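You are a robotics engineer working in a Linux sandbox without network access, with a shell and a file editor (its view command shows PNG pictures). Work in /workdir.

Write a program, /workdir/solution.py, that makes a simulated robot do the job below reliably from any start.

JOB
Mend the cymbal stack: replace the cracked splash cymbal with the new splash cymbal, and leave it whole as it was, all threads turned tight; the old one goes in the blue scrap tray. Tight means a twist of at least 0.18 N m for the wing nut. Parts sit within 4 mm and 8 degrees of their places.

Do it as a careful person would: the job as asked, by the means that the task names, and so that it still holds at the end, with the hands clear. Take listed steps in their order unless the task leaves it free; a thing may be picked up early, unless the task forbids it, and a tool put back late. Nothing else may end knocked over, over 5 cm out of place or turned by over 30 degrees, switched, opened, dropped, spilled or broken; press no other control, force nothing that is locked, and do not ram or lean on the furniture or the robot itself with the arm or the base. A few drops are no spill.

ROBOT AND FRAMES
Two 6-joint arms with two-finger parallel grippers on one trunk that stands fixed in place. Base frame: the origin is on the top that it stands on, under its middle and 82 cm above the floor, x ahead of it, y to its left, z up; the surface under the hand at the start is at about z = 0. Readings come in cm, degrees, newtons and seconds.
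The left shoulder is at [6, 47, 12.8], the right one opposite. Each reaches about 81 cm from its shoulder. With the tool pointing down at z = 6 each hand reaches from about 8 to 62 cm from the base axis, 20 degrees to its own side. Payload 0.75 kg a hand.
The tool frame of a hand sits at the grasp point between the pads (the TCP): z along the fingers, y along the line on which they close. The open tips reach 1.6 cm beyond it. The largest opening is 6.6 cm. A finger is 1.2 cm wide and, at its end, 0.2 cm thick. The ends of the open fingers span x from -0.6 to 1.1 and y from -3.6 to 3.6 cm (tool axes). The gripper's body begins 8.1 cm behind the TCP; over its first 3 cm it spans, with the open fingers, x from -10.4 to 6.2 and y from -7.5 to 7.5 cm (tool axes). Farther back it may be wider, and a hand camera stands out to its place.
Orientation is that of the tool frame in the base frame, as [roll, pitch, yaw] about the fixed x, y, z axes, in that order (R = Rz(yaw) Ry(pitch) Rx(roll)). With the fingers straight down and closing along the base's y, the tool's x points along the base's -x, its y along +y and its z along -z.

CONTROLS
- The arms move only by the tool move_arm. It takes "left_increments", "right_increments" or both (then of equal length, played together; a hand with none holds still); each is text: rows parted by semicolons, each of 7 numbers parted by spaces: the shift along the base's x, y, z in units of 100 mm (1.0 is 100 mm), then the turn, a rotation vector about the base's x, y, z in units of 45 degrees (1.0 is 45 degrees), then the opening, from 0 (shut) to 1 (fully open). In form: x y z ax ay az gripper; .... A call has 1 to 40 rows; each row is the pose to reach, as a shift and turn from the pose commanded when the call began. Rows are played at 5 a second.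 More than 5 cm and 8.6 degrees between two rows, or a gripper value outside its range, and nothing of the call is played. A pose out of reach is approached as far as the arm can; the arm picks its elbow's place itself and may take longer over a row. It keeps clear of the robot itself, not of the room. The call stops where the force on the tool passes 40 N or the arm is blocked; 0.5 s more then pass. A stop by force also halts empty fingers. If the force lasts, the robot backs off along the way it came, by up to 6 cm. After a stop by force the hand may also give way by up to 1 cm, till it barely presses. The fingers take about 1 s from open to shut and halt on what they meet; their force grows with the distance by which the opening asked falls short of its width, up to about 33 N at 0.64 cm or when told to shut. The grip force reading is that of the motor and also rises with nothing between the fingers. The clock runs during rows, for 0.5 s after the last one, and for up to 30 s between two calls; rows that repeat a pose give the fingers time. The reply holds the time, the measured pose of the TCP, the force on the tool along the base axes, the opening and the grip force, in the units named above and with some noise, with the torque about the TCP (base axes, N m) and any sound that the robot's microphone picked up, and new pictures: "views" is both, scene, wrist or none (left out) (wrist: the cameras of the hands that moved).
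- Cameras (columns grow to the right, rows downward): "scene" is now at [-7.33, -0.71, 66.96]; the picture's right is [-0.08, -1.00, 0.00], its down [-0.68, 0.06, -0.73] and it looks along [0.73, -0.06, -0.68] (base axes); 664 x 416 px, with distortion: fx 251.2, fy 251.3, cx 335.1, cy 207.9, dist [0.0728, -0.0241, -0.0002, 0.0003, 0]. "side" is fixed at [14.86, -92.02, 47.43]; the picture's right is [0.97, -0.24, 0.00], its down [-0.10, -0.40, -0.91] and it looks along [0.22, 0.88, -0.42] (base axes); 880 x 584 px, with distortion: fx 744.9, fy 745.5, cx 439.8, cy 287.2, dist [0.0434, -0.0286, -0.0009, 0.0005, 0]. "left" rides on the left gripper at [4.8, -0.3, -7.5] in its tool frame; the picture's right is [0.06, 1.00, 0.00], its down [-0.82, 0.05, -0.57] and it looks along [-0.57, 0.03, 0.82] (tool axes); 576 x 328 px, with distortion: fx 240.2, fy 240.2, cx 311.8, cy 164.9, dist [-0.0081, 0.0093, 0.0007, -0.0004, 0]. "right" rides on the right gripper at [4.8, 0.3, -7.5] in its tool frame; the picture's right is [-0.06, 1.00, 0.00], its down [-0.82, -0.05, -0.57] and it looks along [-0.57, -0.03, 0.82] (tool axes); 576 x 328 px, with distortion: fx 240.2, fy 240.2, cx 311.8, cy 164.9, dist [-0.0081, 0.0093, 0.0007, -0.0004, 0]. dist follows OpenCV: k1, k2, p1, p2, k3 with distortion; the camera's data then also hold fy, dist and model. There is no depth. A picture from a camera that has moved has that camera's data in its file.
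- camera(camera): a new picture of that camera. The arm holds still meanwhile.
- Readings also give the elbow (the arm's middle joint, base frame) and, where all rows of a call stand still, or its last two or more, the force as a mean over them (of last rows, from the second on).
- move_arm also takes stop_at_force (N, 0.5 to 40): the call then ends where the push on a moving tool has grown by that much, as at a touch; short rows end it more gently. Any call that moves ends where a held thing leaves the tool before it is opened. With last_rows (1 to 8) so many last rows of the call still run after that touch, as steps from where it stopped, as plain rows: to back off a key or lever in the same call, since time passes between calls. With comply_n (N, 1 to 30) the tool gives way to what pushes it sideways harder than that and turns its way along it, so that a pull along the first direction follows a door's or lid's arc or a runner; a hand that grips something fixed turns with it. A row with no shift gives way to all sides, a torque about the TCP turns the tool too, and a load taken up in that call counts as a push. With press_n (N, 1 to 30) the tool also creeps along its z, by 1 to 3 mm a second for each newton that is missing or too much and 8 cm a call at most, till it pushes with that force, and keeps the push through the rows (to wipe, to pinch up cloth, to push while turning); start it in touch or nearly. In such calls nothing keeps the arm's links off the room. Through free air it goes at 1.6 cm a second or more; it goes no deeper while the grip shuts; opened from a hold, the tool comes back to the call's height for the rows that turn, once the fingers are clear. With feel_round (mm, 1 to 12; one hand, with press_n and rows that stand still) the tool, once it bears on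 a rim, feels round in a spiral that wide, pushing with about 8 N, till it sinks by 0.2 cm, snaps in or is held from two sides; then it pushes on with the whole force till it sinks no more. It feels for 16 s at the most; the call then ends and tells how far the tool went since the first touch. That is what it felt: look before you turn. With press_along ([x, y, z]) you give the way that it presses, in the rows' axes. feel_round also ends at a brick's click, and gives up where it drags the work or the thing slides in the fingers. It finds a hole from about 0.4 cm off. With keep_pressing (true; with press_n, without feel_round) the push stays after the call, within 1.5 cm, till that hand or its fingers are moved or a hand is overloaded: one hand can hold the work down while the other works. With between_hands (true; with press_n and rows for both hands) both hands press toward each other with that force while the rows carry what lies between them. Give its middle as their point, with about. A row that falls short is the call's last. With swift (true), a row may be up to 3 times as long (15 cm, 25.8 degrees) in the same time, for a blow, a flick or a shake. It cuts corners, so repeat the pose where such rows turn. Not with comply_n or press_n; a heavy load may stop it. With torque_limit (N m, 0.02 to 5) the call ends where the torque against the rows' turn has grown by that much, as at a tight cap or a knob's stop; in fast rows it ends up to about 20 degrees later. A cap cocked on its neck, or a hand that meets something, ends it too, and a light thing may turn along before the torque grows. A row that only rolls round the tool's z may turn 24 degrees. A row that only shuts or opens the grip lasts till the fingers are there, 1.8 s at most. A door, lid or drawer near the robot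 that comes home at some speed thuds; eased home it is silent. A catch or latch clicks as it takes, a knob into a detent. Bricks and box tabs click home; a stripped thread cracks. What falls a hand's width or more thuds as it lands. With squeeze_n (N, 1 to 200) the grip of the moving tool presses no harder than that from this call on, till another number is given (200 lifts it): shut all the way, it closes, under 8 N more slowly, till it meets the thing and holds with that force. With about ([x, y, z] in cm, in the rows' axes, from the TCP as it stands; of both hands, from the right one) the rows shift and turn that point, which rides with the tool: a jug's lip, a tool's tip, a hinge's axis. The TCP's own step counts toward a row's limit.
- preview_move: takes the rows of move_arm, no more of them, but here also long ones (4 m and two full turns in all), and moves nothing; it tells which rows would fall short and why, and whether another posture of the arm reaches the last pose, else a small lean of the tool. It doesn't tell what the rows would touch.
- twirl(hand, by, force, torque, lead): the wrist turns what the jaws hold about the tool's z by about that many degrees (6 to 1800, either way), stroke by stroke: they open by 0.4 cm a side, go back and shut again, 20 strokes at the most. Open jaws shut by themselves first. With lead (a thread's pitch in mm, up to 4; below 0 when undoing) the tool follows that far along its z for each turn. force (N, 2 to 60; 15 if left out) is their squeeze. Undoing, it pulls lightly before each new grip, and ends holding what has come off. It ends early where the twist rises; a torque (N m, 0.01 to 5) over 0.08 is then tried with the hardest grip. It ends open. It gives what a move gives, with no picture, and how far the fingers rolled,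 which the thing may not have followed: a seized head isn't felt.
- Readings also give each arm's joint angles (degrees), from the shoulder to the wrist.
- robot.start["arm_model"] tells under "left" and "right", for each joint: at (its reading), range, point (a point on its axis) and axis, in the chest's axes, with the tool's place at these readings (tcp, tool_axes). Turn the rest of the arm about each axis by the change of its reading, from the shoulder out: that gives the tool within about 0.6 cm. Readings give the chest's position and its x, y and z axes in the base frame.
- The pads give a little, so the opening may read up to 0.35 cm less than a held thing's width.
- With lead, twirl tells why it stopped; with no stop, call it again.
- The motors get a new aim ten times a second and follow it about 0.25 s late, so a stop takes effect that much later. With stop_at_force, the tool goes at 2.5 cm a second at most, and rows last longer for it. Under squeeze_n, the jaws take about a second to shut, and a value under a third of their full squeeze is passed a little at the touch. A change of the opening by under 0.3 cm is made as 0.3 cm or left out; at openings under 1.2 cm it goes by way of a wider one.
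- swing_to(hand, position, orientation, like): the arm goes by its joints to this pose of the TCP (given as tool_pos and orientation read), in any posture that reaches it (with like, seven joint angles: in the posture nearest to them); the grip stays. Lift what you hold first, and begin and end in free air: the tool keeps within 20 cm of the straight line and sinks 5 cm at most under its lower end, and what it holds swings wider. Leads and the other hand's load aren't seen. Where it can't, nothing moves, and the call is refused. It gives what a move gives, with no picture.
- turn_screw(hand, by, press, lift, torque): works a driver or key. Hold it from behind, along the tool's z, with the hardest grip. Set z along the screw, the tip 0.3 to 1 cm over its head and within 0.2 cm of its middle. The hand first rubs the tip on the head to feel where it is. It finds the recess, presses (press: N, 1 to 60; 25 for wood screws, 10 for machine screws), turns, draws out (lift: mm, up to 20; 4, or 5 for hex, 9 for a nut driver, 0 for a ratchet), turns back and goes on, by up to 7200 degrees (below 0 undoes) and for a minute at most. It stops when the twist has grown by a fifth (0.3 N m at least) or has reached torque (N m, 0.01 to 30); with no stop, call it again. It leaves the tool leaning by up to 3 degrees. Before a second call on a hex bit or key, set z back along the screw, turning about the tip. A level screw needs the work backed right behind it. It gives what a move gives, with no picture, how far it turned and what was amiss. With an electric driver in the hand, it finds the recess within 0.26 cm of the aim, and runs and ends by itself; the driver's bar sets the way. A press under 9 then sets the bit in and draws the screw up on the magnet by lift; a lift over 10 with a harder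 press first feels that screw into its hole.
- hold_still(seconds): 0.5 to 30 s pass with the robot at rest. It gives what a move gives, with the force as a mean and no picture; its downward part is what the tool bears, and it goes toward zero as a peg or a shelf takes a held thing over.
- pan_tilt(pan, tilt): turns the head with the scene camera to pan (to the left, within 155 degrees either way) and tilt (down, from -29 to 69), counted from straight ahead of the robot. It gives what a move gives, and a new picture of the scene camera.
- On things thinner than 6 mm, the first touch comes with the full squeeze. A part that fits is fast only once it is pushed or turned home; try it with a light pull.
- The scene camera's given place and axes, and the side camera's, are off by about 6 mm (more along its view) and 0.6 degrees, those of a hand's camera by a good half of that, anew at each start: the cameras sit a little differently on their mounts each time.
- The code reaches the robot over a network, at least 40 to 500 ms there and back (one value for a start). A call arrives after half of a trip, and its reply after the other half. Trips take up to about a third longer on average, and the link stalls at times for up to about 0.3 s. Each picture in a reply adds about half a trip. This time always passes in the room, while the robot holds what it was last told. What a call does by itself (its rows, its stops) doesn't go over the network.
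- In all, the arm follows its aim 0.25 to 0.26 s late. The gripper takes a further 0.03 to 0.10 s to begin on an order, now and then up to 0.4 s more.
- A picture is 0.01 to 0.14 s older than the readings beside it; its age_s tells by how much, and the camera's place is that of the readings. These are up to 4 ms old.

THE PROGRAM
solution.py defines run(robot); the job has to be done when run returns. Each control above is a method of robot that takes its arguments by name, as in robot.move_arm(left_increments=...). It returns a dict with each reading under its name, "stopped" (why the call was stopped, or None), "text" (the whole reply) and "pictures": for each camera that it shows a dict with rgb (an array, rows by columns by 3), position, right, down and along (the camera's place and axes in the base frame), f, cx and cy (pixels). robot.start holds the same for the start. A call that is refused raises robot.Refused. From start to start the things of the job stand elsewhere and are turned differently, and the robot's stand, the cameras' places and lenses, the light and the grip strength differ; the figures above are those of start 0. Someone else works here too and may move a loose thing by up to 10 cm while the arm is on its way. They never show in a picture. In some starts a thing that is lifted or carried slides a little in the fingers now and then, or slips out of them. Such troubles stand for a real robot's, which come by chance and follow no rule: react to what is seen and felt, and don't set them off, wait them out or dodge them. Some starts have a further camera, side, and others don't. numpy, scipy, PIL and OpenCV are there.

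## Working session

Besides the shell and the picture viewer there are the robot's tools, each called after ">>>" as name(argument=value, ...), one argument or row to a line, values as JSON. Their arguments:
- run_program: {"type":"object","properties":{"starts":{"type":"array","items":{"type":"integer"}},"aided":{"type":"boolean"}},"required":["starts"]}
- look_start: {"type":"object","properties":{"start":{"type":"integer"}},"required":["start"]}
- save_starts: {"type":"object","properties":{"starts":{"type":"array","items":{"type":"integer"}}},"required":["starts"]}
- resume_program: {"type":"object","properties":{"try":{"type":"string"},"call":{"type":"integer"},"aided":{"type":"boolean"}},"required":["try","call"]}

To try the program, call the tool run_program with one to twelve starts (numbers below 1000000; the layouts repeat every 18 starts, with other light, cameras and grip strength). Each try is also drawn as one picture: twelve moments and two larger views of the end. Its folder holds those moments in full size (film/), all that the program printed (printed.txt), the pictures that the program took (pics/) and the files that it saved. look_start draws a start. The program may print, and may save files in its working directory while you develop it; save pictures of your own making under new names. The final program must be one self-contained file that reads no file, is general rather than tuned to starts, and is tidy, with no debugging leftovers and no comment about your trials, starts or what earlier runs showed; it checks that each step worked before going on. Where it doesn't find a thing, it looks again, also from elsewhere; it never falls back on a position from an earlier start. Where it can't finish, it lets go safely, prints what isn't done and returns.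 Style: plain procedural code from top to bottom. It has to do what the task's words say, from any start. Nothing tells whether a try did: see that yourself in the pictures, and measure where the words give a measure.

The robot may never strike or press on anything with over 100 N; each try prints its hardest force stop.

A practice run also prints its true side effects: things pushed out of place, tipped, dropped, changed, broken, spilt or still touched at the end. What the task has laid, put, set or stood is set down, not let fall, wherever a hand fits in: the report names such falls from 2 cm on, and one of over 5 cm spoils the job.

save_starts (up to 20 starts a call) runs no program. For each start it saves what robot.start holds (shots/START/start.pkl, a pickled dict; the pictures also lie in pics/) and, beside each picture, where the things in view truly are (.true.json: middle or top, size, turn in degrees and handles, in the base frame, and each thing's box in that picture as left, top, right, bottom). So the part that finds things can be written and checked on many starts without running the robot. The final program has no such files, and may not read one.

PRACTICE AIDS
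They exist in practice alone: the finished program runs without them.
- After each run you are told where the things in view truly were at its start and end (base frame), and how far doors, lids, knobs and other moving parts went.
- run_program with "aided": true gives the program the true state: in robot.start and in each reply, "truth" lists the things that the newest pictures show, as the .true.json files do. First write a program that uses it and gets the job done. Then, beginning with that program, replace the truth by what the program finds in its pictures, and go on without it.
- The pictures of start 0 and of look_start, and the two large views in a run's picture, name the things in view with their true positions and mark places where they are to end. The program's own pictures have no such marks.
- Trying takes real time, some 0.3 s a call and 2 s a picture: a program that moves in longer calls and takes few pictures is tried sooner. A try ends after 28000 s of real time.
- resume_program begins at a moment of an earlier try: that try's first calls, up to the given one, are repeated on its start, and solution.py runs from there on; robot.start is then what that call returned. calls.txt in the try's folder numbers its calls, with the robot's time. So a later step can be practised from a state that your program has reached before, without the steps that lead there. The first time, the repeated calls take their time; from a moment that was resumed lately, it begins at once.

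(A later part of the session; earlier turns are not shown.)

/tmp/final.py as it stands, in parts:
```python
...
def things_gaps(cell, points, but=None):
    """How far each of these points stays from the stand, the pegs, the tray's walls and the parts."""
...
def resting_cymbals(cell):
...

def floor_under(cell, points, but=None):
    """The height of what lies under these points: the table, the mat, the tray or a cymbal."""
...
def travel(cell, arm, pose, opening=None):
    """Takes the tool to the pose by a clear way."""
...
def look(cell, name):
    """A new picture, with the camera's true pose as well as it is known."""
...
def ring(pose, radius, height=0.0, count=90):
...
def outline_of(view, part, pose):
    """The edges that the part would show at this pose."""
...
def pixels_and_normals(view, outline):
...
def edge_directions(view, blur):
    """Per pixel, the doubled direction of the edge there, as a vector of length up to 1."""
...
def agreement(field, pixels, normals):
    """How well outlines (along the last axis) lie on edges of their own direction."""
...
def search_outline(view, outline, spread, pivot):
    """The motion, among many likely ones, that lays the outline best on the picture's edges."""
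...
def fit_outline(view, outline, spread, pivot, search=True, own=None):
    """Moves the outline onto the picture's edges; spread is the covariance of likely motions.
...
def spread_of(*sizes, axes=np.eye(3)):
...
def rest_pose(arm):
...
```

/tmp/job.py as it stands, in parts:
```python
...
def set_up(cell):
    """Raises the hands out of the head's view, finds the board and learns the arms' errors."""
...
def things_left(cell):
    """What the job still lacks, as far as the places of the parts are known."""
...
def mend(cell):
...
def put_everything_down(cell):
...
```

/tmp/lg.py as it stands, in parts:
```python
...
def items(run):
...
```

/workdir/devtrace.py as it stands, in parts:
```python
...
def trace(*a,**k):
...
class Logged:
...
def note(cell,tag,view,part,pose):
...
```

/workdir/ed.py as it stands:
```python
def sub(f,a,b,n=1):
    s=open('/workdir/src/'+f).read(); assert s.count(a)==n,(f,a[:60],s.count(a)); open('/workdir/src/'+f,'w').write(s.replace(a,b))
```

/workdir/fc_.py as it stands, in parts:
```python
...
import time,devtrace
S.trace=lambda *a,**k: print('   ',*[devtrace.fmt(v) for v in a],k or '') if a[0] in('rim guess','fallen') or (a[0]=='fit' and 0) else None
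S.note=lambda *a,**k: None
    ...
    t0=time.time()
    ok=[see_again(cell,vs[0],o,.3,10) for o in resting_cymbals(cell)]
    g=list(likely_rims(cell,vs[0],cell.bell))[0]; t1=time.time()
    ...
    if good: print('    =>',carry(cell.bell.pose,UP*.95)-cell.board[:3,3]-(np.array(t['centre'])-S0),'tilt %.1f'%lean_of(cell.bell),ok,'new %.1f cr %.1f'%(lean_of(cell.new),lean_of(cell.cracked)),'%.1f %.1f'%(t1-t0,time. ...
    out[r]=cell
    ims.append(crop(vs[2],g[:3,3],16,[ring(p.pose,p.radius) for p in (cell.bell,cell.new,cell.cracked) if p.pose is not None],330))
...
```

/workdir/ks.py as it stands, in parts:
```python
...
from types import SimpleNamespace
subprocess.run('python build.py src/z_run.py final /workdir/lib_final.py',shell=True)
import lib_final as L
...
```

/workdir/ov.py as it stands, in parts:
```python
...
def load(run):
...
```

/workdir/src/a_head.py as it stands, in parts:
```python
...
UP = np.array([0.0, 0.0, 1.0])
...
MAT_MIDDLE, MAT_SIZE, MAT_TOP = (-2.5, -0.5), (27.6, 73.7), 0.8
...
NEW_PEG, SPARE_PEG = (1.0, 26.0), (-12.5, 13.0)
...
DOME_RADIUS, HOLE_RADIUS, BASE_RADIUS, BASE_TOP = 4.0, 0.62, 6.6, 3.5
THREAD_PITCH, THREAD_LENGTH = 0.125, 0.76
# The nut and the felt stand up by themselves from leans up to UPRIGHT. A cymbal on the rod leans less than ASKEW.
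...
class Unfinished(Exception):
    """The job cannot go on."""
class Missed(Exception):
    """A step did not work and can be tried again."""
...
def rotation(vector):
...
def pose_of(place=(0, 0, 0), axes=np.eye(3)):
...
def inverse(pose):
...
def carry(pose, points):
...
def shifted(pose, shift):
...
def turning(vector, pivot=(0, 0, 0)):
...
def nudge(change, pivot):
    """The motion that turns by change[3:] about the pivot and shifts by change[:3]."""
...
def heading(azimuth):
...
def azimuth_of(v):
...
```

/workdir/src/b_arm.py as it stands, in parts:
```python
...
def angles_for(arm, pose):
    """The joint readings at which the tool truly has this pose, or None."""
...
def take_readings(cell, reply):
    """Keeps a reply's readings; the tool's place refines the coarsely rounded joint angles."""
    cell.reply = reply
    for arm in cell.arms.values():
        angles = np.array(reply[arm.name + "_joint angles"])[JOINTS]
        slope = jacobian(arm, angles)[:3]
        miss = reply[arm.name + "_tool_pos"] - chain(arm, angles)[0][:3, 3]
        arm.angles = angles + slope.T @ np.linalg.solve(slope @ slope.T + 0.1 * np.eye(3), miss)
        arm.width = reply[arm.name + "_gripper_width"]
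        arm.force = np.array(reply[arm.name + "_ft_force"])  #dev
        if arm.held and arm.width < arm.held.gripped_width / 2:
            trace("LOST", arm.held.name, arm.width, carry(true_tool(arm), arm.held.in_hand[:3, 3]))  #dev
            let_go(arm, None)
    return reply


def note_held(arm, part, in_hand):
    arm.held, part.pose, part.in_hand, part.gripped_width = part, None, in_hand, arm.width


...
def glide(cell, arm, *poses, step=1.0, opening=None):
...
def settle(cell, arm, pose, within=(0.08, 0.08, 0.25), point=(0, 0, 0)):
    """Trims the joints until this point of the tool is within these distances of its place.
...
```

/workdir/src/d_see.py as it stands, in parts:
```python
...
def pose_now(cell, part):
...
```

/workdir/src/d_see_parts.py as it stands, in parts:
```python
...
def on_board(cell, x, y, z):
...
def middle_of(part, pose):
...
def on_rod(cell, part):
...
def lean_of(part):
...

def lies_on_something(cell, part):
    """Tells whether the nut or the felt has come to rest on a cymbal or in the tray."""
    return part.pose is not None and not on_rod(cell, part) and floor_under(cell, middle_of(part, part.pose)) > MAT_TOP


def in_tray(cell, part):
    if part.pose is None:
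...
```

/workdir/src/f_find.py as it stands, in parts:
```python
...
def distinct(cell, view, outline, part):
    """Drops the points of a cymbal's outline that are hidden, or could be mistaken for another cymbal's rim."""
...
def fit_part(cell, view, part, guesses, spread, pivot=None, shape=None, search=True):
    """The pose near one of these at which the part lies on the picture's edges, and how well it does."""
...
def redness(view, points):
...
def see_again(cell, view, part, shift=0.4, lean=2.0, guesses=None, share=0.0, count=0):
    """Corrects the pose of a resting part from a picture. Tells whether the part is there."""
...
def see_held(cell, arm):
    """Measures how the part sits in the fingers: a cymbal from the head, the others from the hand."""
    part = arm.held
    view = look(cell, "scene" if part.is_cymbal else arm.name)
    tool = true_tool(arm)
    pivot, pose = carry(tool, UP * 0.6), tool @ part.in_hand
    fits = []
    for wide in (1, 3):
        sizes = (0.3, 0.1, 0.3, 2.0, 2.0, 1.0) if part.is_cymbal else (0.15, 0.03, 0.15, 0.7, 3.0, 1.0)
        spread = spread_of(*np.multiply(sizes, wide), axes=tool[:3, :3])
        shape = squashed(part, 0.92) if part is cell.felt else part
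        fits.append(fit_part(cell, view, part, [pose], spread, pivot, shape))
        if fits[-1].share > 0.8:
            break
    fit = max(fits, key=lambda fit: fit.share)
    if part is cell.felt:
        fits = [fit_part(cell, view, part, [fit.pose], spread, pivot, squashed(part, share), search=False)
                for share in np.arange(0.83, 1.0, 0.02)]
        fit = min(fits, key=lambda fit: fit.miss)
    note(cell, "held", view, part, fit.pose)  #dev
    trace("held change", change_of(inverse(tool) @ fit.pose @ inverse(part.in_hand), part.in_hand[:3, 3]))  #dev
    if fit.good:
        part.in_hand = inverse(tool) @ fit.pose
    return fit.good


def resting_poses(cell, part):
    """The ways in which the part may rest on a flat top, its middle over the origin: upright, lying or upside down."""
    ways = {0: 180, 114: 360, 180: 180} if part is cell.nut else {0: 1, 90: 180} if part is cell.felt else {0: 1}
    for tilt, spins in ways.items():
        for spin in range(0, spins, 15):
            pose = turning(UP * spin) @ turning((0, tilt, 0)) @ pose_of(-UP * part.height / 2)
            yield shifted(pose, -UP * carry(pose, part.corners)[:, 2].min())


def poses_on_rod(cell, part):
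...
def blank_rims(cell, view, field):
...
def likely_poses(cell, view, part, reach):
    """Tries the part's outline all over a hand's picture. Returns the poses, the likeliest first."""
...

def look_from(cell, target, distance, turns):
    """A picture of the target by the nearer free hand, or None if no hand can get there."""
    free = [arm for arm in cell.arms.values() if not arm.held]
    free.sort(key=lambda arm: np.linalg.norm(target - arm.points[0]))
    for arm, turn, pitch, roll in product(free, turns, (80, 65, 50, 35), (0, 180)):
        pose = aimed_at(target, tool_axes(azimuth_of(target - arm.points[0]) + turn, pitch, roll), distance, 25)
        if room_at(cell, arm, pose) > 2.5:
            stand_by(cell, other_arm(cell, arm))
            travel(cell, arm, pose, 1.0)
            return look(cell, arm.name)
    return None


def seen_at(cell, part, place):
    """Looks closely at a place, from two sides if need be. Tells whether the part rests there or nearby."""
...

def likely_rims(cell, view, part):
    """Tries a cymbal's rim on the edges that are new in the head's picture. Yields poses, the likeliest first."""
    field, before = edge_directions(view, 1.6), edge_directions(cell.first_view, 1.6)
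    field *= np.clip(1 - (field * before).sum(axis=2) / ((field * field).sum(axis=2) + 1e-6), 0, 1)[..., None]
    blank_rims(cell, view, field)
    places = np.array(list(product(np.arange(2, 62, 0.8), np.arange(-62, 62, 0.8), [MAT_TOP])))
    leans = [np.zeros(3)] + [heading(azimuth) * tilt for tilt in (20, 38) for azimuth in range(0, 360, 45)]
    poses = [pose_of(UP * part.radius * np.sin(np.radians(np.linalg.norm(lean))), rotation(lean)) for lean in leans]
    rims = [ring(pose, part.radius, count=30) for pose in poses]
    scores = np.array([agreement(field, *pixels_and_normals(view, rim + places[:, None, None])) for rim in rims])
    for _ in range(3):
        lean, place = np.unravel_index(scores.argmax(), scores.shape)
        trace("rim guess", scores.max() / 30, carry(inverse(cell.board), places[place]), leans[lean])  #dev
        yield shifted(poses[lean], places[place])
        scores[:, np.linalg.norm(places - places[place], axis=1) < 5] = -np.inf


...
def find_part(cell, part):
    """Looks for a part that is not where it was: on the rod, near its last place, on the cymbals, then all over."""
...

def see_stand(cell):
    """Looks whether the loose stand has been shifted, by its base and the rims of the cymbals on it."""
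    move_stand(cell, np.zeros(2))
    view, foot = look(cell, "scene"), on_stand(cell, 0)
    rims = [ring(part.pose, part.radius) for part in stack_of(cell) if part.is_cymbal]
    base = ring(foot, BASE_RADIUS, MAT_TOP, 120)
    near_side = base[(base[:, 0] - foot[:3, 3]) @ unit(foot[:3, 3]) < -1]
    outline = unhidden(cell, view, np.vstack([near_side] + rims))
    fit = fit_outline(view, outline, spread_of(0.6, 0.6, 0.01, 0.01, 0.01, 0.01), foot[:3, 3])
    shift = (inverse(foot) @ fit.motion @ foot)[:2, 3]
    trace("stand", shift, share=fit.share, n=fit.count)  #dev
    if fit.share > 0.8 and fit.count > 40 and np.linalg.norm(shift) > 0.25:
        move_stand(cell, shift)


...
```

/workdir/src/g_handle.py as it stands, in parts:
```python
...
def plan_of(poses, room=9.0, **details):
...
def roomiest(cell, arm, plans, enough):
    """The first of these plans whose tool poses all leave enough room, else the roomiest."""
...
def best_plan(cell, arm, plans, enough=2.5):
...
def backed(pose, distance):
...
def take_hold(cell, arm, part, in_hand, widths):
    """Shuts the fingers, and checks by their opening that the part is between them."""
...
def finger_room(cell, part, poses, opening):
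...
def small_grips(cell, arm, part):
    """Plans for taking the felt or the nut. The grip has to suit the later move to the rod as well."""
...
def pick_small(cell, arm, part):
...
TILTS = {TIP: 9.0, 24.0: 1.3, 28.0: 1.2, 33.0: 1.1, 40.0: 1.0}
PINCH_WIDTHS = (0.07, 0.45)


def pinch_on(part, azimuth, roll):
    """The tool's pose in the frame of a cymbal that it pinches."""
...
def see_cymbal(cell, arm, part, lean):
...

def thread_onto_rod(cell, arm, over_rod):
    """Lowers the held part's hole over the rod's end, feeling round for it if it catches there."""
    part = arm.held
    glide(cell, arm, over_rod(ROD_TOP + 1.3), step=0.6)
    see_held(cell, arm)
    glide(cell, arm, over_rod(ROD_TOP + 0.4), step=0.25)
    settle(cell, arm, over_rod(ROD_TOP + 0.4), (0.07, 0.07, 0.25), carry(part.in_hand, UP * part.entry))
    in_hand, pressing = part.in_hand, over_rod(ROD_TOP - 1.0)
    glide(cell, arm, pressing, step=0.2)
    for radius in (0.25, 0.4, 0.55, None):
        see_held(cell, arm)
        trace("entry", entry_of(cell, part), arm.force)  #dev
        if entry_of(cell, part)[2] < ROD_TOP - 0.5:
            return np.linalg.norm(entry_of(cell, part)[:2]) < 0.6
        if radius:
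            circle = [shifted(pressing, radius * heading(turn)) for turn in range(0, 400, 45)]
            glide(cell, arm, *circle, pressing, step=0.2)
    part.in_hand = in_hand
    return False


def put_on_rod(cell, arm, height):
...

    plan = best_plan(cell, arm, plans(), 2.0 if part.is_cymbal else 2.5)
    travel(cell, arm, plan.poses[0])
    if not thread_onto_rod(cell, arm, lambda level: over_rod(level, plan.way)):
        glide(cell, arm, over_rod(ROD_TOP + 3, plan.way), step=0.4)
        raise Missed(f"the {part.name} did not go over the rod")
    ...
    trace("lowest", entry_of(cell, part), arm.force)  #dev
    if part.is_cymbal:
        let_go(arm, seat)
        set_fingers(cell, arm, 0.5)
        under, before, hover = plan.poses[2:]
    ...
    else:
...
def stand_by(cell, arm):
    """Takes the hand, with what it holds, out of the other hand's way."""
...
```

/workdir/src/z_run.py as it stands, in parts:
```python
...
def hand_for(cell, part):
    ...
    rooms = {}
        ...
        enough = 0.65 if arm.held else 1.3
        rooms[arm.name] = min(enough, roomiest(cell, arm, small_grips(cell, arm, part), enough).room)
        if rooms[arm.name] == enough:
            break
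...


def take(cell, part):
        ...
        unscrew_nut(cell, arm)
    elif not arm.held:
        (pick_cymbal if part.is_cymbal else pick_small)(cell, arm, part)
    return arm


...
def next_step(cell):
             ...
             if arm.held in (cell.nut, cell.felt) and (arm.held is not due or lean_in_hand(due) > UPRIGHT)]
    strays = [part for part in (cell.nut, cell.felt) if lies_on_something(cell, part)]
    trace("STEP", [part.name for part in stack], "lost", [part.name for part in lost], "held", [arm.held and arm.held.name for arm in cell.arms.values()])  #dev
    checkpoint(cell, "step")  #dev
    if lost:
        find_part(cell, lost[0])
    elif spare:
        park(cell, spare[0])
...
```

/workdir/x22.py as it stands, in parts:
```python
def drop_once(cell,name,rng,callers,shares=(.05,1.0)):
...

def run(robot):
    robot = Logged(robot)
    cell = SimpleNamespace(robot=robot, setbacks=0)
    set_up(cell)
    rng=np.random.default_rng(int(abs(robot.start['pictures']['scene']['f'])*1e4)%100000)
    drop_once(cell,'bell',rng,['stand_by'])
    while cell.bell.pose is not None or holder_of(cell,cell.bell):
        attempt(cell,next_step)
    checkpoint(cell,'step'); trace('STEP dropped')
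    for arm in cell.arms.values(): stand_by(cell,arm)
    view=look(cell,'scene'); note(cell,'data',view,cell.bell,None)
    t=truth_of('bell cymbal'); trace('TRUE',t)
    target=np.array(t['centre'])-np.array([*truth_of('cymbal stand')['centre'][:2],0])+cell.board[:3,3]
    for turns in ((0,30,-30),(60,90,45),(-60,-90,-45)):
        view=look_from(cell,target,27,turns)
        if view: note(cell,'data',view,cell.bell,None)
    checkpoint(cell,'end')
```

```bash
cd /workdir && cat > /tmp/e4.py <<'EOF'
from ed import sub
import re
s=open('/workdir/src/f_find.py').read()
a=s.index('def likely_rims('); b=s.index('def see_stand(')
new='''def find_small(cell, part):
    """Looks for the nut or the felt: on the rod, near its last place, on the cymbals, then all over."""
    around, tried = part.last_pose[:3, 3] * [1, 1, 0] + UP, []
    tops = [middle_of(other, other.pose) for other in resting_cymbals(cell)]
    tops.sort(key=lambda top: np.linalg.norm(top - around))
    grounds = [on_board(cell, x, y, 1)[:3, 3] for x in (-14, 4) for y in (0, -22, 22)]
    stations = [(turns, target) for turns in SIDES for target in [around] + tops[:1]]
    for turns, target in stations + [(SIDES[0], target) for target in grounds + tops[1:]]:
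        view = look_from(cell, target, 29, turns)
        if view is None:
            continue
        if see_again(cell, view, part, 0.15, 4, poses_on_rod(cell, part), share=0.65):
            return
        places = [middle_of(part, pose) for pose in likely_poses(cell, view, part, 42)]
        places = [place for place in places if all(np.linalg.norm(place - other) > 3 for other in tried[-4:])]
        if places and seen_at(cell, part, places[0]):
            return
        tried += places[:1]
    raise Unfinished(f"the {part.name} was not found again")


def see_leans(cell, view, but=None):
    """Measures how the resting cymbals lean: they tip about their holes when something lies on them."""
    for part in resting_cymbals(cell):
        if part is not but:
            entry = carry(part.pose, UP * part.entry)
            guesses = [part.pose, pose_of(entry - UP * part.entry)]
            fit = fit_part(cell, view, part, guesses, spread_of(0.1, 0.1, 0.1, 10, 10, 0.01), entry)
            note(cell, "lean", view, part, fit.pose)  #dev
            if fit.good:
                part.pose = fit.pose


def likely_rims(cell, view, part):
    """Tries a cymbal's rim on the edges that are new in the head's picture. Yields poses, the likeliest first."""
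    field, before = edge_directions(view, 1.6), edge_directions(cell.first_view, 1.6)
    field *= np.clip(1 - (field * before).sum(axis=2) / ((field * field).sum(axis=2) + 1e-6), 0, 1)[..., None]
    blank_rims(cell, view, field)
    places = np.array(list(product(np.arange(2, 62, 0.8), np.arange(-62, 62, 0.8), [MAT_TOP])))
    leans = [np.zeros(3)] + [heading(azimuth) * tilt for tilt in (20, 38) for azimuth in range(0, 360, 45)]
    poses = [pose_of(UP * part.radius * np.sin(np.radians(np.linalg.norm(lean))), rotation(lean)) for lean in leans]
    rims = [ring(pose, part.radius, count=30) for pose in poses]
    scores = np.array([agreement(field, *pixels_and_normals(view, rim + places[:, None, None])) for rim in rims])
    for _ in range(3):
        lean, place = np.unravel_index(scores.argmax(), scores.shape)
        trace("rim guess", scores.max() / 30, carry(inverse(cell.board), places[place]), leans[lean])  #dev
        yield shifted(poses[lean], places[place])
        scores[:, np.linalg.norm(places - places[place], axis=1) < 5] = -np.inf


def see_fallen_cymbal(cell, head, views, part, pose):
    """Fits a cymbal's rim to several pictures, as one leaves its lean in doubt. Its hole tells which side is up."""
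    for shift, lean in ((1.5, 14), (1.0, 10), (0.3, 3)):
        spread, pivot = spread_of(shift, shift, shift, lean, lean, 0.01), pose[:3, 3]
        pose = nudge(search_outline([head] + views, ring(pose, part.radius, count=60), spread, pivot), pivot) @ pose
    fitting = 0
    for view in views:
        fit = fit_outline(view, distinct(cell, view, outline_of(view, part, pose), part), spread, pivot, search=False)
        pose, spread = fit.motion @ pose, np.linalg.inv(np.linalg.inv(spread) + 0.1 * fit.information)
        fitting += fit.share > 0.6 and fit.count > 40
        trace("view", fit.share, fit.count)  #dev
    sides = [pose, pose @ turning((180, 0, 0))]
    holes = [ring(side, HOLE_RADIUS, part.entry, 20) for side in sides]
    scores = sum(agreement(edge_directions(view, 2.0), *pixels_and_normals(view, np.array(holes))) for view in views)
    trace("fallen", carry(inverse(cell.board), pose[:3, 3]), pose[:3, 2], fitting, scores)  #dev
    if fitting < 2 or np.max(scores) < 20:
        return False
    part.pose = part.last_pose = sides[np.argmax(scores)]
    note(cell, "fallen", views[-1], part, part.pose)  #dev
    see_leans(cell, head, but=part)
    return True


def find_cymbal(cell, part):
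    """Looks for a cymbal wherever the head sees a new rim, on the rod and at its last place."""
    for arm in cell.arms.values():
        stand_by(cell, arm)
    head, known = look(cell, "scene"), poses_on_rod(cell, part) + [part.last_pose]
    see_leans(cell, head)
    for pose in [*likely_rims(cell, head, part), *known[1:]]:
        views = list(filter(None, (look_from(cell, pose[:3, 3], 20 + part.radius, turns) for turns in SIDES)))
        if (see_fallen_cymbal(cell, head, views, part, pose)
                or any(see_again(cell, view, part, 0.15, 4, known) for view in views)):
            return
    raise Unfinished(f"the {part.name} was not found again")


'''
open('/workdir/src/f_find.py','w').write(s[:a]+new+s[b:])
sub('f_find.py','''def look_from(''','''# The hand's headings, counted from straight out, for looking at a place from three sides.
SIDES = (0, 30, -30), (50, 70), (-50, -70)


def look_from(''')
sub('f_find.py','''    ways = {0: 180, 114: 360, 180: 180} if part is cell.nut else {0: 1, 90: 180} if part is cell.felt else {0: 1}
''','''    ways = {0: 180, 114: 360, 180: 180} if part is cell.nut else {0: 1, 90: 180}
''')
sub('f_find.py','''        if part is cell.felt:
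            keep &= redness(view, places + UP * 1.6) > 0.1
        if part is cell.nut:
''','''        if part is cell.felt:
            keep &= redness(view, places + UP * 1.6) > 0.1
        else:
''')
sub('b_arm.py','arm.width < arm.held.gripped_width / 2','arm.width < arm.held.least_width')
sub('b_arm.py','''    arm.held, part.pose, part.in_hand, part.gripped_width = part, None, in_hand, arm.width
''','''    arm.held, part.pose, part.in_hand = part, None, in_hand
    part.least_width = PINCH_WIDTHS[0] if part.is_cymbal else arm.width / 2
''')
sub('g_handle.py','''PINCH_WIDTHS = (0.07, 0.45)
''','')
sub('a_head.py','''THREAD_PITCH,''','''PINCH_WIDTHS = (0.07, 0.45)
THREAD_PITCH,''')
sub('d_see_parts.py','''def lies_on_something(cell, part):
    """Tells whether the nut or the felt has come to rest on a cymbal or in the tray."""
    return part.pose is not None and not on_rod(cell, part) and floor_under(cell, middle_of(part, part.pose)) > MAT_TOP


''','')
open('/workdir/src/d_see_parts.py','a').write('''def is_stray(cell, part):
    """Tells whether a cymbal has fallen, or the nut or the felt has come to rest on a cymbal or in the tray."""
    if part.pose is None or on_rod(cell, part):
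        return False
    if not part.is_cymbal:
        return floor_under(cell, middle_of(part, part.pose)) > MAT_TOP
    if part is cell.new:
        return np.linalg.norm(carry(inverse(cell.board) @ part.pose, UP * part.entry)[:2] - NEW_PEG) > 1.2
    return part is cell.bell or not in_tray(cell, part)


''')
sub('g_handle.py','''def thread_onto_rod(''','''def way_from_under(cell, part):
    """A short shift that brings a fallen cymbal out from under the others, so that it can be lifted."""
    points = np.vstack([carry(part.pose, part.hull), ring(part.pose, part.radius, count=60)[:, 0]])
    for distance, rise, azimuth in product(np.arange(0, 8, 1.5), (1.0, 2.5), range(0, 360, 20)):
        shift = heading(azimuth) * distance + UP * rise
        covered = floor_under(cell, points + shift + UP * 20, but=part) > points[:, 2] + rise
        if not covered.any() and all(things_gaps(cell, points + shift * k, but=part).min() > -0.3 for k in (0.5, 1)):
            return shift
    return UP


def fallen_grips(cell, part, opening=0.35):
    """Plans for pinching a fallen cymbal where its rim stands clear. A steeper hand tips it up as the fingers shut."""
    away = way_from_under(cell, part)
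    for steeper, skew, azimuth, roll in product((0, 12, 24), (0, 25, -25), range(0, 360, 15), (90, -90)):
        grip = pinch_on(part, azimuth, roll) @ turning((0, skew, 0), -UP * 0.6)
        pose = part.pose @ grip
        pose = turning(heading(azimuth_of(pose[:3, 2]) + 90) * steeper, carry(pose, UP * 0.5)) @ pose
        room = finger_room(cell, part, [pose, backed(pose, 2), backed(pose, 4)], opening)
        yield plan_of([backed(pose, 5), pose, shifted(pose, away), shifted(pose, away + UP * 8)],
                      min(room, 1.7 - steeper / 60 - abs(skew) / 100), grip=grip, roll=roll, opening=opening,
                      steeper=steeper, skew=skew, azimuth=azimuth, away=np.linalg.norm(away),  #dev
                      )


def pick_fallen_cymbal(cell, arm, part):
    plan, expected = best_plan(cell, arm, fallen_grips(cell, part), 1.7), part.pose
    travel(cell, arm, plan.poses[0], plan.opening)
    see_cymbal(cell, arm, part, 1.0)
    shift = (part.pose - expected) @ plan.grip[:, 3]
    hover, pinch, *away = (shifted(pose, shift[:3]) for pose in plan.poses)
    glide(cell, arm, backed(pinch, 3))
    settle(cell, arm, backed(pinch, 3), (0.2, 0.2, 0.2))
    glide(cell, arm, pinch, step=0.5)
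    if not take_hold(cell, arm, part, inverse(plan.grip), (PINCH_WIDTHS[0], 1.3)):
        part.pose = None
        glide(cell, arm, hover)
        raise Missed(f"the fingers missed the {part.name}")
    part.roll = plan.roll
    glide(cell, arm, *away, step=0.4)
    see_held(cell, arm)
    stand_by(cell, arm)
    see_leans(cell, look(cell, "scene"))


def thread_onto_rod(''')
sub('z_run.py','''    if part.is_cymbal:
        return cell.arms["right" if part is cell.cracked else "left"]
''','''    if part.is_cymbal and not is_stray(cell, part):
        return cell.arms["right" if part is cell.cracked else "left"]
''')
sub('z_run.py','''        rooms[arm.name] = min(enough, roomiest(cell, arm, small_grips(cell, arm, part), enough).room)
''','''        plans = fallen_grips(cell, part) if part.is_cymbal else small_grips(cell, arm, part)
        rooms[arm.name] = min(enough, roomiest(cell, arm, plans, enough).room)
''')
sub('z_run.py','''    elif not arm.held:
        (pick_cymbal if part.is_cymbal else pick_small)(cell, arm, part)
    return arm
''','''    elif not arm.held and part.is_cymbal:
        (pick_fallen_cymbal if is_stray(cell, part) else pick_cymbal)(cell, arm, part)
    elif not arm.held:
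        pick_small(cell, arm, part)
    return arm
''')
sub('z_run.py','''    strays = [part for part in (cell.nut, cell.felt) if lies_on_something(cell, part)]
''','''    strays = [part for part in cell.parts if is_stray(cell, part)]
''')
sub('z_run.py','''        find_part(cell, lost[0])
''','''        (find_cymbal if lost[0].is_cymbal else find_small)(cell, lost[0])
''')
EOF
python /tmp/e4.py; tail -c 900 src/d_see_parts.py; ./mx x22.py; python build.py src/z_run.py final /tmp/final.py && python chk.py /tmp/final.py
python - <<'EOF'
s=open('fc_.py').read()
a=s.index("    ok=[see_again"); b=s.index("    out[r]=cell")
s=s[:a]+'''    see_leans(cell,vs[0]); good=False
    for g in likely_rims(cell,vs[0],cell.bell):
        good=see_fallen_cymbal(cell,vs[0],vs[1:],cell.bell,g)
        if good: break
    if good: print('    =>',carry(cell.bell.pose,UP*.95)-cell.board[:3,3]-(np.array(t['centre'])-S0),'tilt %.1f'%lean_of(cell.bell),'new %.1f cr %.1f'%(lean_of(cell.new),lean_of(cell.cracked)),[p.name for p in cell.parts if is_stray(cell,p)],way_from_under(cell,cell.bell))
    for a in cell.arms.values(): a.angles=angles_for(a,rest_pose(a))
    for a in cell.arms.values():
        t0=time.time(); p=roomiest(cell,a,fallen_grips(cell,cell.bell),1.7)
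        print('    ',a.name,{k:round(float(v),2) for k,v in vars(p).items() if np.isscalar(v)},p.poses and 'hand az %.0f pitch %.0f z %.1f'%(azimuth_of(p.poses[1][:3,2]),-np.degrees(np.arcsin(p.poses[1][2,2])),p.poses[1][2,3]),'%.1fs'%(time.time()-t0))
'''+s[b:]
s=s.replace("('rim guess','fallen')","('fallen',)")
open('fc_.py','w').write(s)
EOF
python fc_.py 2>&1 | cut -c1-190 | sed "s/'//g; s/opening: 0.35, //"
```

```text
] @ entry_of(cell, part)[:2])


def lean_of(part):
    return angle_between(part.pose[:3, 2], UP)


def is_askew(part):
    return part.is_cymbal and lean_of(part) > ASKEW


def in_tray(cell, part):
    if part.pose is None:
        return False
    pose = inverse(cell.tray) @ part.pose
    return np.abs(pose[:2, 3]).max() < 5 and pose[2, 3] < TRAY_FLOOR + 0.7 and angle_between(pose[:3, 2], UP) < 5


def is_stray(cell, part):
    """Tells whether a cymbal has fallen, or the nut or the felt has come to rest on a cymbal or in the tray."""
    if part.pose is None or on_rod(cell, part):
        return False
    if not part.is_cymbal:
        return floor_under(cell, middle_of(part, part.pose)) > MAT_TOP
    if part is cell.new:
        return np.linalg.norm(carry(inverse(cell.board) @ part.pose, UP * part.entry)[:2] - NEW_PEG) > 1.2
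    return part is cell.bell or not in_tray(cell, part)


unused: []
lines 2229 long [] False
079_start0 [-16.8  17.7   4.2] 29 new 0 cr 0
    fallen [-16.55  17.36   3.29] [-0.34  0.35  0.87] 3 [87.04 -3.98] 
    => [-0.09 -0.02 -0.08] tilt 29.0 new 0.3 cr 0.6 [bell cymbal] [0. 0. 1.]
     left {room: 0.6} [] 0.1s
     right {room: 1.3, roll: 90.0, steeper: 24.0, skew: 0.0, azimuth: 90.0, away: 1.0} hand az 91 pitch 33 z 5.8 0.3s
079_start1 [-9.4  4.   4.7] 26 new 0 cr 11
    fallen [-9.06  3.89  3.85] [-0.41  0.17  0.9 ] 3 [85.34 -5.15] 
    => [-0.04  0.06  0.  ] tilt 26.3 new 0.4 cr 11.0 [bell cymbal] [0.  0.  2.5]
     left {room: 0.6} [] 0.1s
     right {room: 0.6} [] 0.1s
079_start2 [-6.3 14.4  3.7] 149 new 0 cr 0
    fallen [-8.74 -7.49  6.71] [-0.01 -0.47  0.88] 0 [-7.45 -2.2 ] 
    fallen [-6.15 14.88  4.39] [0.2  0.46 0.86] 3 [ 4.63 86.27] 
    => [-0.14 -0.   -0.13] tilt 149.7 new 3.5 cr 0.5 [bell cymbal] [-4.23 -1.54  2.5 ]
     left {room: 1.5, roll: 90.0, steeper: 12.0, skew: 0.0, azimuth: 300.0, away: 5.15} hand az 52 pitch 54 z 7.5 0.2s
     right {room: 1.5, roll: 90.0, steeper: 12.0, skew: 0.0, azimuth: 285.0, away: 5.15} hand az 71 pitch 54 z 7.6 0.2s
079_start3 [-12.3  18.    3.4] 152 new 0 cr 0
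    fallen [-12.28  18.42   4.13] [0.05 0.47 0.88] 3 [ 0.8  87.07] 
    => [ 0.08  0.04 -0.1 ] tilt 151.6 new 0.4 cr 0.4 [bell cymbal] [-1.5  0.   1. ]
     left {room: 1.7, roll: 90.0, steeper: 0.0, skew: 0.0, azimuth: 315.0, away: 1.8} hand az 37 pitch 33 z 6.4 0.0s
     right {room: 1.7, roll: 90.0, steeper: 0.0, skew: 0.0, azimuth: 315.0, away: 1.8} hand az 37 pitch 33 z 6.4 0.0s
079_start4 [-7.8 14.5  3.5] 151 new 0 cr 0
    fallen [-7.48 14.66  4.15] [0.44 0.19 0.88] 3 [ 0.16 77.45] 
    => [-0.12 -0.03 -0.18] tilt 151.6 new 0.2 cr 0.5 [bell cymbal] [-3.   0.   2.5]
     left {room: 1.7, roll: -90.0, steeper: 0.0, skew: 0.0, azimuth: 15.0, away: 3.91} hand az -21 pitch 34 z 6.5 0.0s
     right {room: 1.5, roll: 90.0, steeper: 12.0, skew: 0.0, azimuth: 315.0, away: 3.91} hand az 53 pitch 49 z 6.9 0.2s
079_start5 [-4.7 16.7  2.3] 163 new 18 cr 0
    fallen [-4.83 16.43  3.03] [-0.16 -0.24  0.96] 3 [-1.34 82.89] 
    => [-0.08 -0.08 -0.17] tilt 163.0 new 18.5 cr 0.3 [bell cymbal] [0.  0.  2.5]
     left {room: 1.05, roll: -90.0, steeper: 24.0, skew: 25.0, azimuth: 195.0, away: 2.5} hand az -174 pitch 46 z 3.6 0.2s
     right {room: 0.6} [] 0.1s
079_start6 [-5.1 17.3  2.3] 161 new 18 cr 0
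    fallen [-5.3  17.05  3.1 ] [-0.21 -0.24  0.95] 3 [ 1.45 81.75] 
    => [ 0.07  0.   -0.1 ] tilt 161.4 new 18.5 cr 0.4 [bell cymbal] [0.  0.  2.5]
     left {room: 1.05, roll: -90.0, steeper: 24.0, skew: 25.0, azimuth: 195.0, away: 2.5} hand az -176 pitch 49 z 3.9 0.2s
     right {room: 0.6} [] 0.1s
079_start7 [-11.9  25.9   2.5] 156 new 4 cr 0
    fallen [-12.22  25.93   3.21] [-0.41  0.02  0.91] 3 [ 2.16 85.21] 
    => [-0.1  -0.07 -0.15] tilt 156.0 new 0.0 cr 0.2 [bell cymbal] [0. 0. 1.]
     left {room: 1.03, roll: -90.0, steeper: 24.0, skew: 25.0, azimuth: 255.0, away: 1.0} hand az 124 pitch 50 z 4.0 0.2s
     right {room: 0.6} [] 0.1s
079_start10 [-5.4 13.2  3.3] 165 new 16 cr 27
    fallen [-5.18 13.2   4.07] [0.26 0.01 0.97] 3 [-4.16 86.04] 
    => [-0.04 -0.01 -0.15] tilt 165.1 new 16.2 cr 26.8 [bell cymbal] [-3.45  2.89  2.5 ]
     left {room: 1.5, roll: 90.0, steeper: 12.0, skew: 0.0, azimuth: 30.0, away: 5.15} hand az -33 pitch 36 z 5.4 0.2s
     right {room: 1.5, roll: 90.0, steeper: 12.0, skew: 0.0, azimuth: 315.0, away: 5.15} hand az 48 pitch 35 z 5.3 0.2s
079_start14 [-4.1 14.5  2.3] 161 new 8 cr 0
    fallen [-4.24 14.2   3.09] [-0.13 -0.29  0.95] 3 [ 6.63 81.83] 
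    => [ 0.09  0.01 -0.11] tilt 161.3 new 8.5 cr 0.3 [bell cymbal] [0.52 2.95 2.5 ]
     left {room: 0.72, roll: -90.0, steeper: 24.0, skew: 25.0, azimuth: 180.0, away: 3.91} hand az -157 pitch 49 z 4.0 0.2s
     right {room: 0.6} [] 0.1s
079_start15 [-2.9 38.6  1.5] 161 new 10 cr 0
    fallen [-3.   38.87  2.26] [-0.07  0.32  0.95] 3 [-8.97 87.14] 
    => [-0.34 -0.06 -0.14] tilt 161.1 new 10.3 cr 0.2 [bell cymbal] [0.  0.  2.5]
     left {room: 1.3, roll: 90.0, steeper: 24.0, skew: 0.0, azimuth: 315.0, away: 2.5} hand az 39 pitch 45 z 3.4 0.1s
     right {room: 0.6} [] 0.1s
079_start17 [-10.5  24.1   2.3] 163 new 14 cr 0
    fallen [-10.69  23.98   3.05] [-0.28 -0.06  0.96] 3 [-5.1  87.58] 
    => [ 0.34  0.06 -0.16] tilt 163.4 new 14.1 cr 0.3 [bell cymbal] [0.  0.  2.5]
     left {room: 1.25, roll: 90.0, steeper: 24.0, skew: 0.0, azimuth: 105.0, away: 2.5} hand az -101 pitch 43 z 4.0 0.2s
     right {room: 0.6} [] 0.1s
```

```bash
cd /workdir && cat > /tmp/e5.py <<'EOF'
from ed import sub
sub('g_handle.py','def fallen_grips(cell, part, opening=0.35):','def fallen_grips(cell, part):')
sub('g_handle.py','product((0, 12, 24), (0, 25, -25), range(0, 360, 15), (90, -90)):','product(range(0, 49, 12), (0, 25, -25), range(0, 360, 15), (90, -90)):')
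sub('g_handle.py','''        room = finger_room(cell, part, [pose, backed(pose, 2), backed(pose, 4)], opening)
        yield plan_of([backed(pose, 5), pose, shifted(pose, away), shifted(pose, away + UP * 8)],
                      min(room, 1.7 - steeper / 60 - abs(skew) / 100), grip=grip, roll=roll, opening=opening,
''','''        opening, lift = max(0.33, steeper / 85), 7 + 1.5 * part.radius * np.sin(np.radians(steeper))
        room = finger_room(cell, part, [pose, backed(pose, 2), backed(pose, 4)], opening)
        yield plan_of([backed(pose, 5), pose, shifted(pose, away), shifted(pose, away + UP * lift)],
                      min(room, 1.7 - steeper / 80 - abs(skew) / 125), grip=grip, roll=roll, opening=opening,
''')
sub('g_handle.py','(PINCH_WIDTHS[0], 1.3))','(PINCH_WIDTHS[0], 3.0))')
EOF
python /tmp/e5.py; ./mx x22.py; cat > fp_.py <<'EOF'
from ov import *
import time
S.trace=lambda *a,**k: None
for r,cell in pickle.load(open('/tmp/fallen.pkl','rb')).items():
    for a in cell.arms.values(): a.angles=angles_for(a,rest_pose(a))
    for a in cell.arms.values():
        t0=time.time(); p=roomiest(cell,a,fallen_grips(cell,cell.bell),1.7)
        if p.poses: print(r[9:],a.name,' '.join(f'{k} {float(v):.2f}' for k,v in vars(p).items() if np.isscalar(v)),'hand az %.0f pitch %.0f z %.1f'%(azimuth_of(p.poses[1][:3,2]),-np.degrees(np.arcsin(p.poses[1][2,2])),p.poses[1][2,3]),'%.1fs'%(time.time()-t0))
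EOF
python fp_.py
```

```text
start0 left room 0.90 roll 90.00 opening 0.56 steeper 48.00 skew 25.00 azimuth 165.00 away 1.00 hand az -170 pitch 53 z 6.5 0.4s
start0 right room 1.40 roll 90.00 opening 0.33 steeper 24.00 skew 0.00 azimuth 90.00 away 1.00 hand az 91 pitch 33 z 5.8 0.4s
start1 left room 0.74 roll -90.00 opening 0.56 steeper 48.00 skew 25.00 azimuth 240.00 away 2.50 hand az -139 pitch 49 z 4.2 0.3s
start2 left room 1.55 roll 90.00 opening 0.33 steeper 12.00 skew 0.00 azimuth 300.00 away 5.15 hand az 52 pitch 54 z 7.5 0.4s
start2 right room 1.55 roll 90.00 opening 0.33 steeper 12.00 skew 0.00 azimuth 285.00 away 5.15 hand az 71 pitch 54 z 7.6 0.4s
start3 left room 1.70 roll 90.00 opening 0.33 steeper 0.00 skew 0.00 azimuth 315.00 away 1.80 hand az 37 pitch 33 z 6.4 0.0s
start3 right room 1.70 roll 90.00 opening 0.33 steeper 0.00 skew 0.00 azimuth 315.00 away 1.80 hand az 37 pitch 33 z 6.4 0.0s
start4 left room 1.70 roll -90.00 opening 0.33 steeper 0.00 skew 0.00 azimuth 15.00 away 3.91 hand az -21 pitch 34 z 6.5 0.0s
start4 right room 1.55 roll 90.00 opening 0.33 steeper 12.00 skew 0.00 azimuth 315.00 away 3.91 hand az 53 pitch 49 z 6.9 0.4s
start5 left room 1.25 roll -90.00 opening 0.42 steeper 36.00 skew 0.00 azimuth 45.00 away 2.50 hand az -42 pitch 51 z 3.6 0.3s
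start6 left room 1.20 roll -90.00 opening 0.33 steeper 24.00 skew 25.00 azimuth 195.00 away 2.50 hand az -176 pitch 49 z 3.9 0.3s
start7 left room 1.25 roll 90.00 opening 0.42 steeper 36.00 skew 0.00 azimuth 255.00 away 1.00 hand az 99 pitch 54 z 4.1 0.3s
start7 right room 0.89 roll -90.00 opening 0.42 steeper 36.00 skew -25.00 azimuth 240.00 away 1.00 hand az 90 pitch 49 z 4.9 0.3s
start10 left room 1.55 roll 90.00 opening 0.33 steeper 12.00 skew 0.00 azimuth 30.00 away 5.15 hand az -33 pitch 36 z 5.4 0.4s
start10 right room 1.55 roll 90.00 opening 0.33 steeper 12.00 skew 0.00 azimuth 315.00 away 5.15 hand az 48 pitch 35 z 5.3 0.4s
start14 left room 1.25 roll -90.00 opening 0.42 steeper 36.00 skew 0.00 azimuth 30.00 away 3.91 hand az -24 pitch 49 z 3.4 0.3s
start15 left room 1.40 roll 90.00 opening 0.33 steeper 24.00 skew 0.00 azimuth 315.00 away 2.50 hand az 39 pitch 45 z 3.4 0.3s
start17 left room 1.27 roll 90.00 opening 0.33 steeper 24.00 skew 0.00 azimuth 105.00 away 2.50 hand az -101 pitch 43 z 4.0 0.3s
```

```bash
cd /workdir && ./mk
```

```text
(no output)
```

>>> run_program(
  starts=[142,190,193],
  aided=true,
)

```text
start 142: the program ran to its end; ended at 1140 s after 465 calls; force stops 0; side effects: none; picture: runs/080_start142/film.png
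truly, at the start (base frame, cm): new splash cymbal middle [34.3, 21.0, 5.4], turned -90.0 degrees; bell cymbal middle [33.3, -5.0, 10.0], turned -90.0 degrees; wing nut middle [33.3, -5.0, 12.4], turned -90.0 degrees; cracked splash cymbal middle [33.3, -5.0, 7.2], turned -90.0 degrees; scrap top [30.8, -30.0, 1.2], turned -90.0 degrees; cymbal stand middle [33.3, -5.0, 6.9], turned -90.0 degrees; cymbal board middle [30.8, -5.5, 3.8], turned -90.0 degrees; cymbal leaflet middle [57.7, -3.8, 13.3], turned -92.0 degrees; blue scrap tray middle [30.8, -30.0, 2.2], turned -90.0 degrees
truly, at the end (base frame, cm): new splash cymbal middle [33.2, -4.9, 7.2], turned -87.0 degrees; thick felt middle [33.4, -5.0, 9.5], turned -167.0 degrees; bell cymbal middle [33.2, -5.0, 10.0], turned -91.0 degrees; wing nut middle [33.3, -5.0, 12.3], turned 58.0 degrees; cracked splash cymbal middle [29.3, -29.4, 2.4], turned -106.0 degrees; scrap top [30.8, -30.0, 1.2], turned -90.0 degrees; blue scrap tray middle [30.8, -30.0, 2.2], turned -90.0 degrees; cymbal stand middle [33.3, -5.0, 6.9], turned -90.0 degrees; cymbal board middle [30.8, -5.5, 3.8], turned -90.0 degrees
Done: the new splash is on the stack, the wing nut is tight, the cracked splash is in the tray.

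start 190: the program ran to its end; ended at 1080 s after 499 calls; force stops 0; side effects: none; picture: runs/080_start190/film.png
truly, at the start (base frame, cm): new splash cymbal middle [34.3, 21.0, 5.4], turned -90.0 degrees; bell cymbal middle [33.3, -5.0, 10.0], turned -90.0 degrees; wing nut middle [33.3, -5.0, 12.4], turned -90.0 degrees; cracked splash cymbal middle [33.3, -5.0, 7.2], turned -90.0 degrees; scrap top [30.8, -30.0, 1.2], turned -90.0 degrees; cymbal stand middle [33.3, -5.0, 6.9], turned -90.0 degrees; cymbal board middle [30.8, -5.5, 3.8], turned -90.0 degrees; cymbal leaflet middle [56.6, -2.9, 13.3], turned -91.0 degrees; blue scrap tray middle [30.8, -30.0, 2.2], turned -90.0 degrees
truly, at the end (base frame, cm): new splash cymbal middle [33.2, -5.0, 7.2], turned -81.0 degrees; thick felt middle [33.3, -5.0, 9.5], turned -164.0 degrees; bell cymbal middle [33.2, -5.2, 10.0], turned -85.0 degrees; wing nut middle [33.2, -5.1, 12.3], turned 53.0 degrees; cracked splash cymbal middle [32.2, -30.3, 2.4], turned -64.0 degrees; scrap top [30.9, -30.0, 1.2], turned -90.0 degrees; blue scrap tray middle [30.9, -30.0, 2.2], turned -90.0 degrees; cymbal stand middle [33.2, -5.1, 6.9], turned -90.0 degrees; cymbal board middle [30.8, -5.5, 3.8], turned -90.0 degrees
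Done: the new splash is on the stack, the wing nut is tight, the cracked splash is in the tray.

start 193: the program ran to its end; ended at 1098 s after 484 calls; force stops 0; side effects: none; picture: runs/080_start193/film.png
truly, at the start (base frame, cm): new splash cymbal middle [29.3, 26.0, 5.4], turned -90.0 degrees; bell cymbal middle [28.3, 0.0, 10.0], turned -90.0 degrees; wing nut middle [28.3, 0.0, 12.4], turned -90.0 degrees; cracked splash cymbal middle [28.3, 0.0, 7.2], turned -90.0 degrees; scrap top [25.8, -25.0, 1.2], turned -90.0 degrees; cymbal stand middle [28.3, 0.0, 6.9], turned -90.0 degrees; cymbal leaflet middle [52.6, -4.7, 13.3], turned -92.0 degrees; blue scrap tray middle [25.8, -25.0, 2.2], turned -90.0 degrees; cymbal board middle [25.8, -0.5, 3.8], turned -90.0 degrees
truly, at the end (base frame, cm): new splash cymbal middle [28.2, 0.1, 7.2], turned -75.0 degrees; thick felt middle [28.3, -0.1, 9.5], turned -157.0 degrees; bell cymbal middle [28.2, -0.2, 10.0], turned -75.0 degrees; wing nut middle [28.3, 0.0, 12.3], turned 27.0 degrees; cracked splash cymbal middle [27.2, -24.5, 2.4], turned -74.0 degrees; scrap top [25.8, -25.0, 1.2], turned -90.0 degrees; blue scrap tray middle [25.8, -25.0, 2.2], turned -90.0 degrees
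Done: the new splash is on the stack, the wing nut is tight, the cracked splash is in the tray.
```

```bash
cd /workdir && python - <<'EOF'
s=open('x22.py').read().split('def run(')[0]
s+='''def run(robot):
    robot = Logged(robot)
    cell = SimpleNamespace(robot=robot, setbacks=0)
    set_up(cell)
    rng=np.random.default_rng(SEED+int(abs(robot.start['pictures']['scene']['f'])*1e4)%100000)
    global next_step
    real_step,real_travel=next_step,travel; todo=list(PLAN) if robot.start['time_s']<1 else []
    def step(cell):
        if todo and travel is real_travel and not any(pose_now(cell,p) is None or is_stray(cell,p) for p in cell.parts):
            name,callers,shares=todo.pop(0); drop_once(cell,str(rng.choice(name)),rng,callers,shares)
        return real_step(cell)
    next_step=step
    try:
        mend(cell)
        print("Done")
    except Unfinished as trouble:
        put_everything_down(cell)
        print(f"Stopped, because {trouble}. Not done: {'; '.join(things_left(cell)) or 'the last check'}.")
SEED=1
PLAN=[(['bell'],['stand_by'],(.05,.6)),(['bell'],['hand_over','put_on_rod'],(.05,1))]
'''
open('x23.py','w').write(s)
EOF
./mx x23.py
```

```text
(no output)
```

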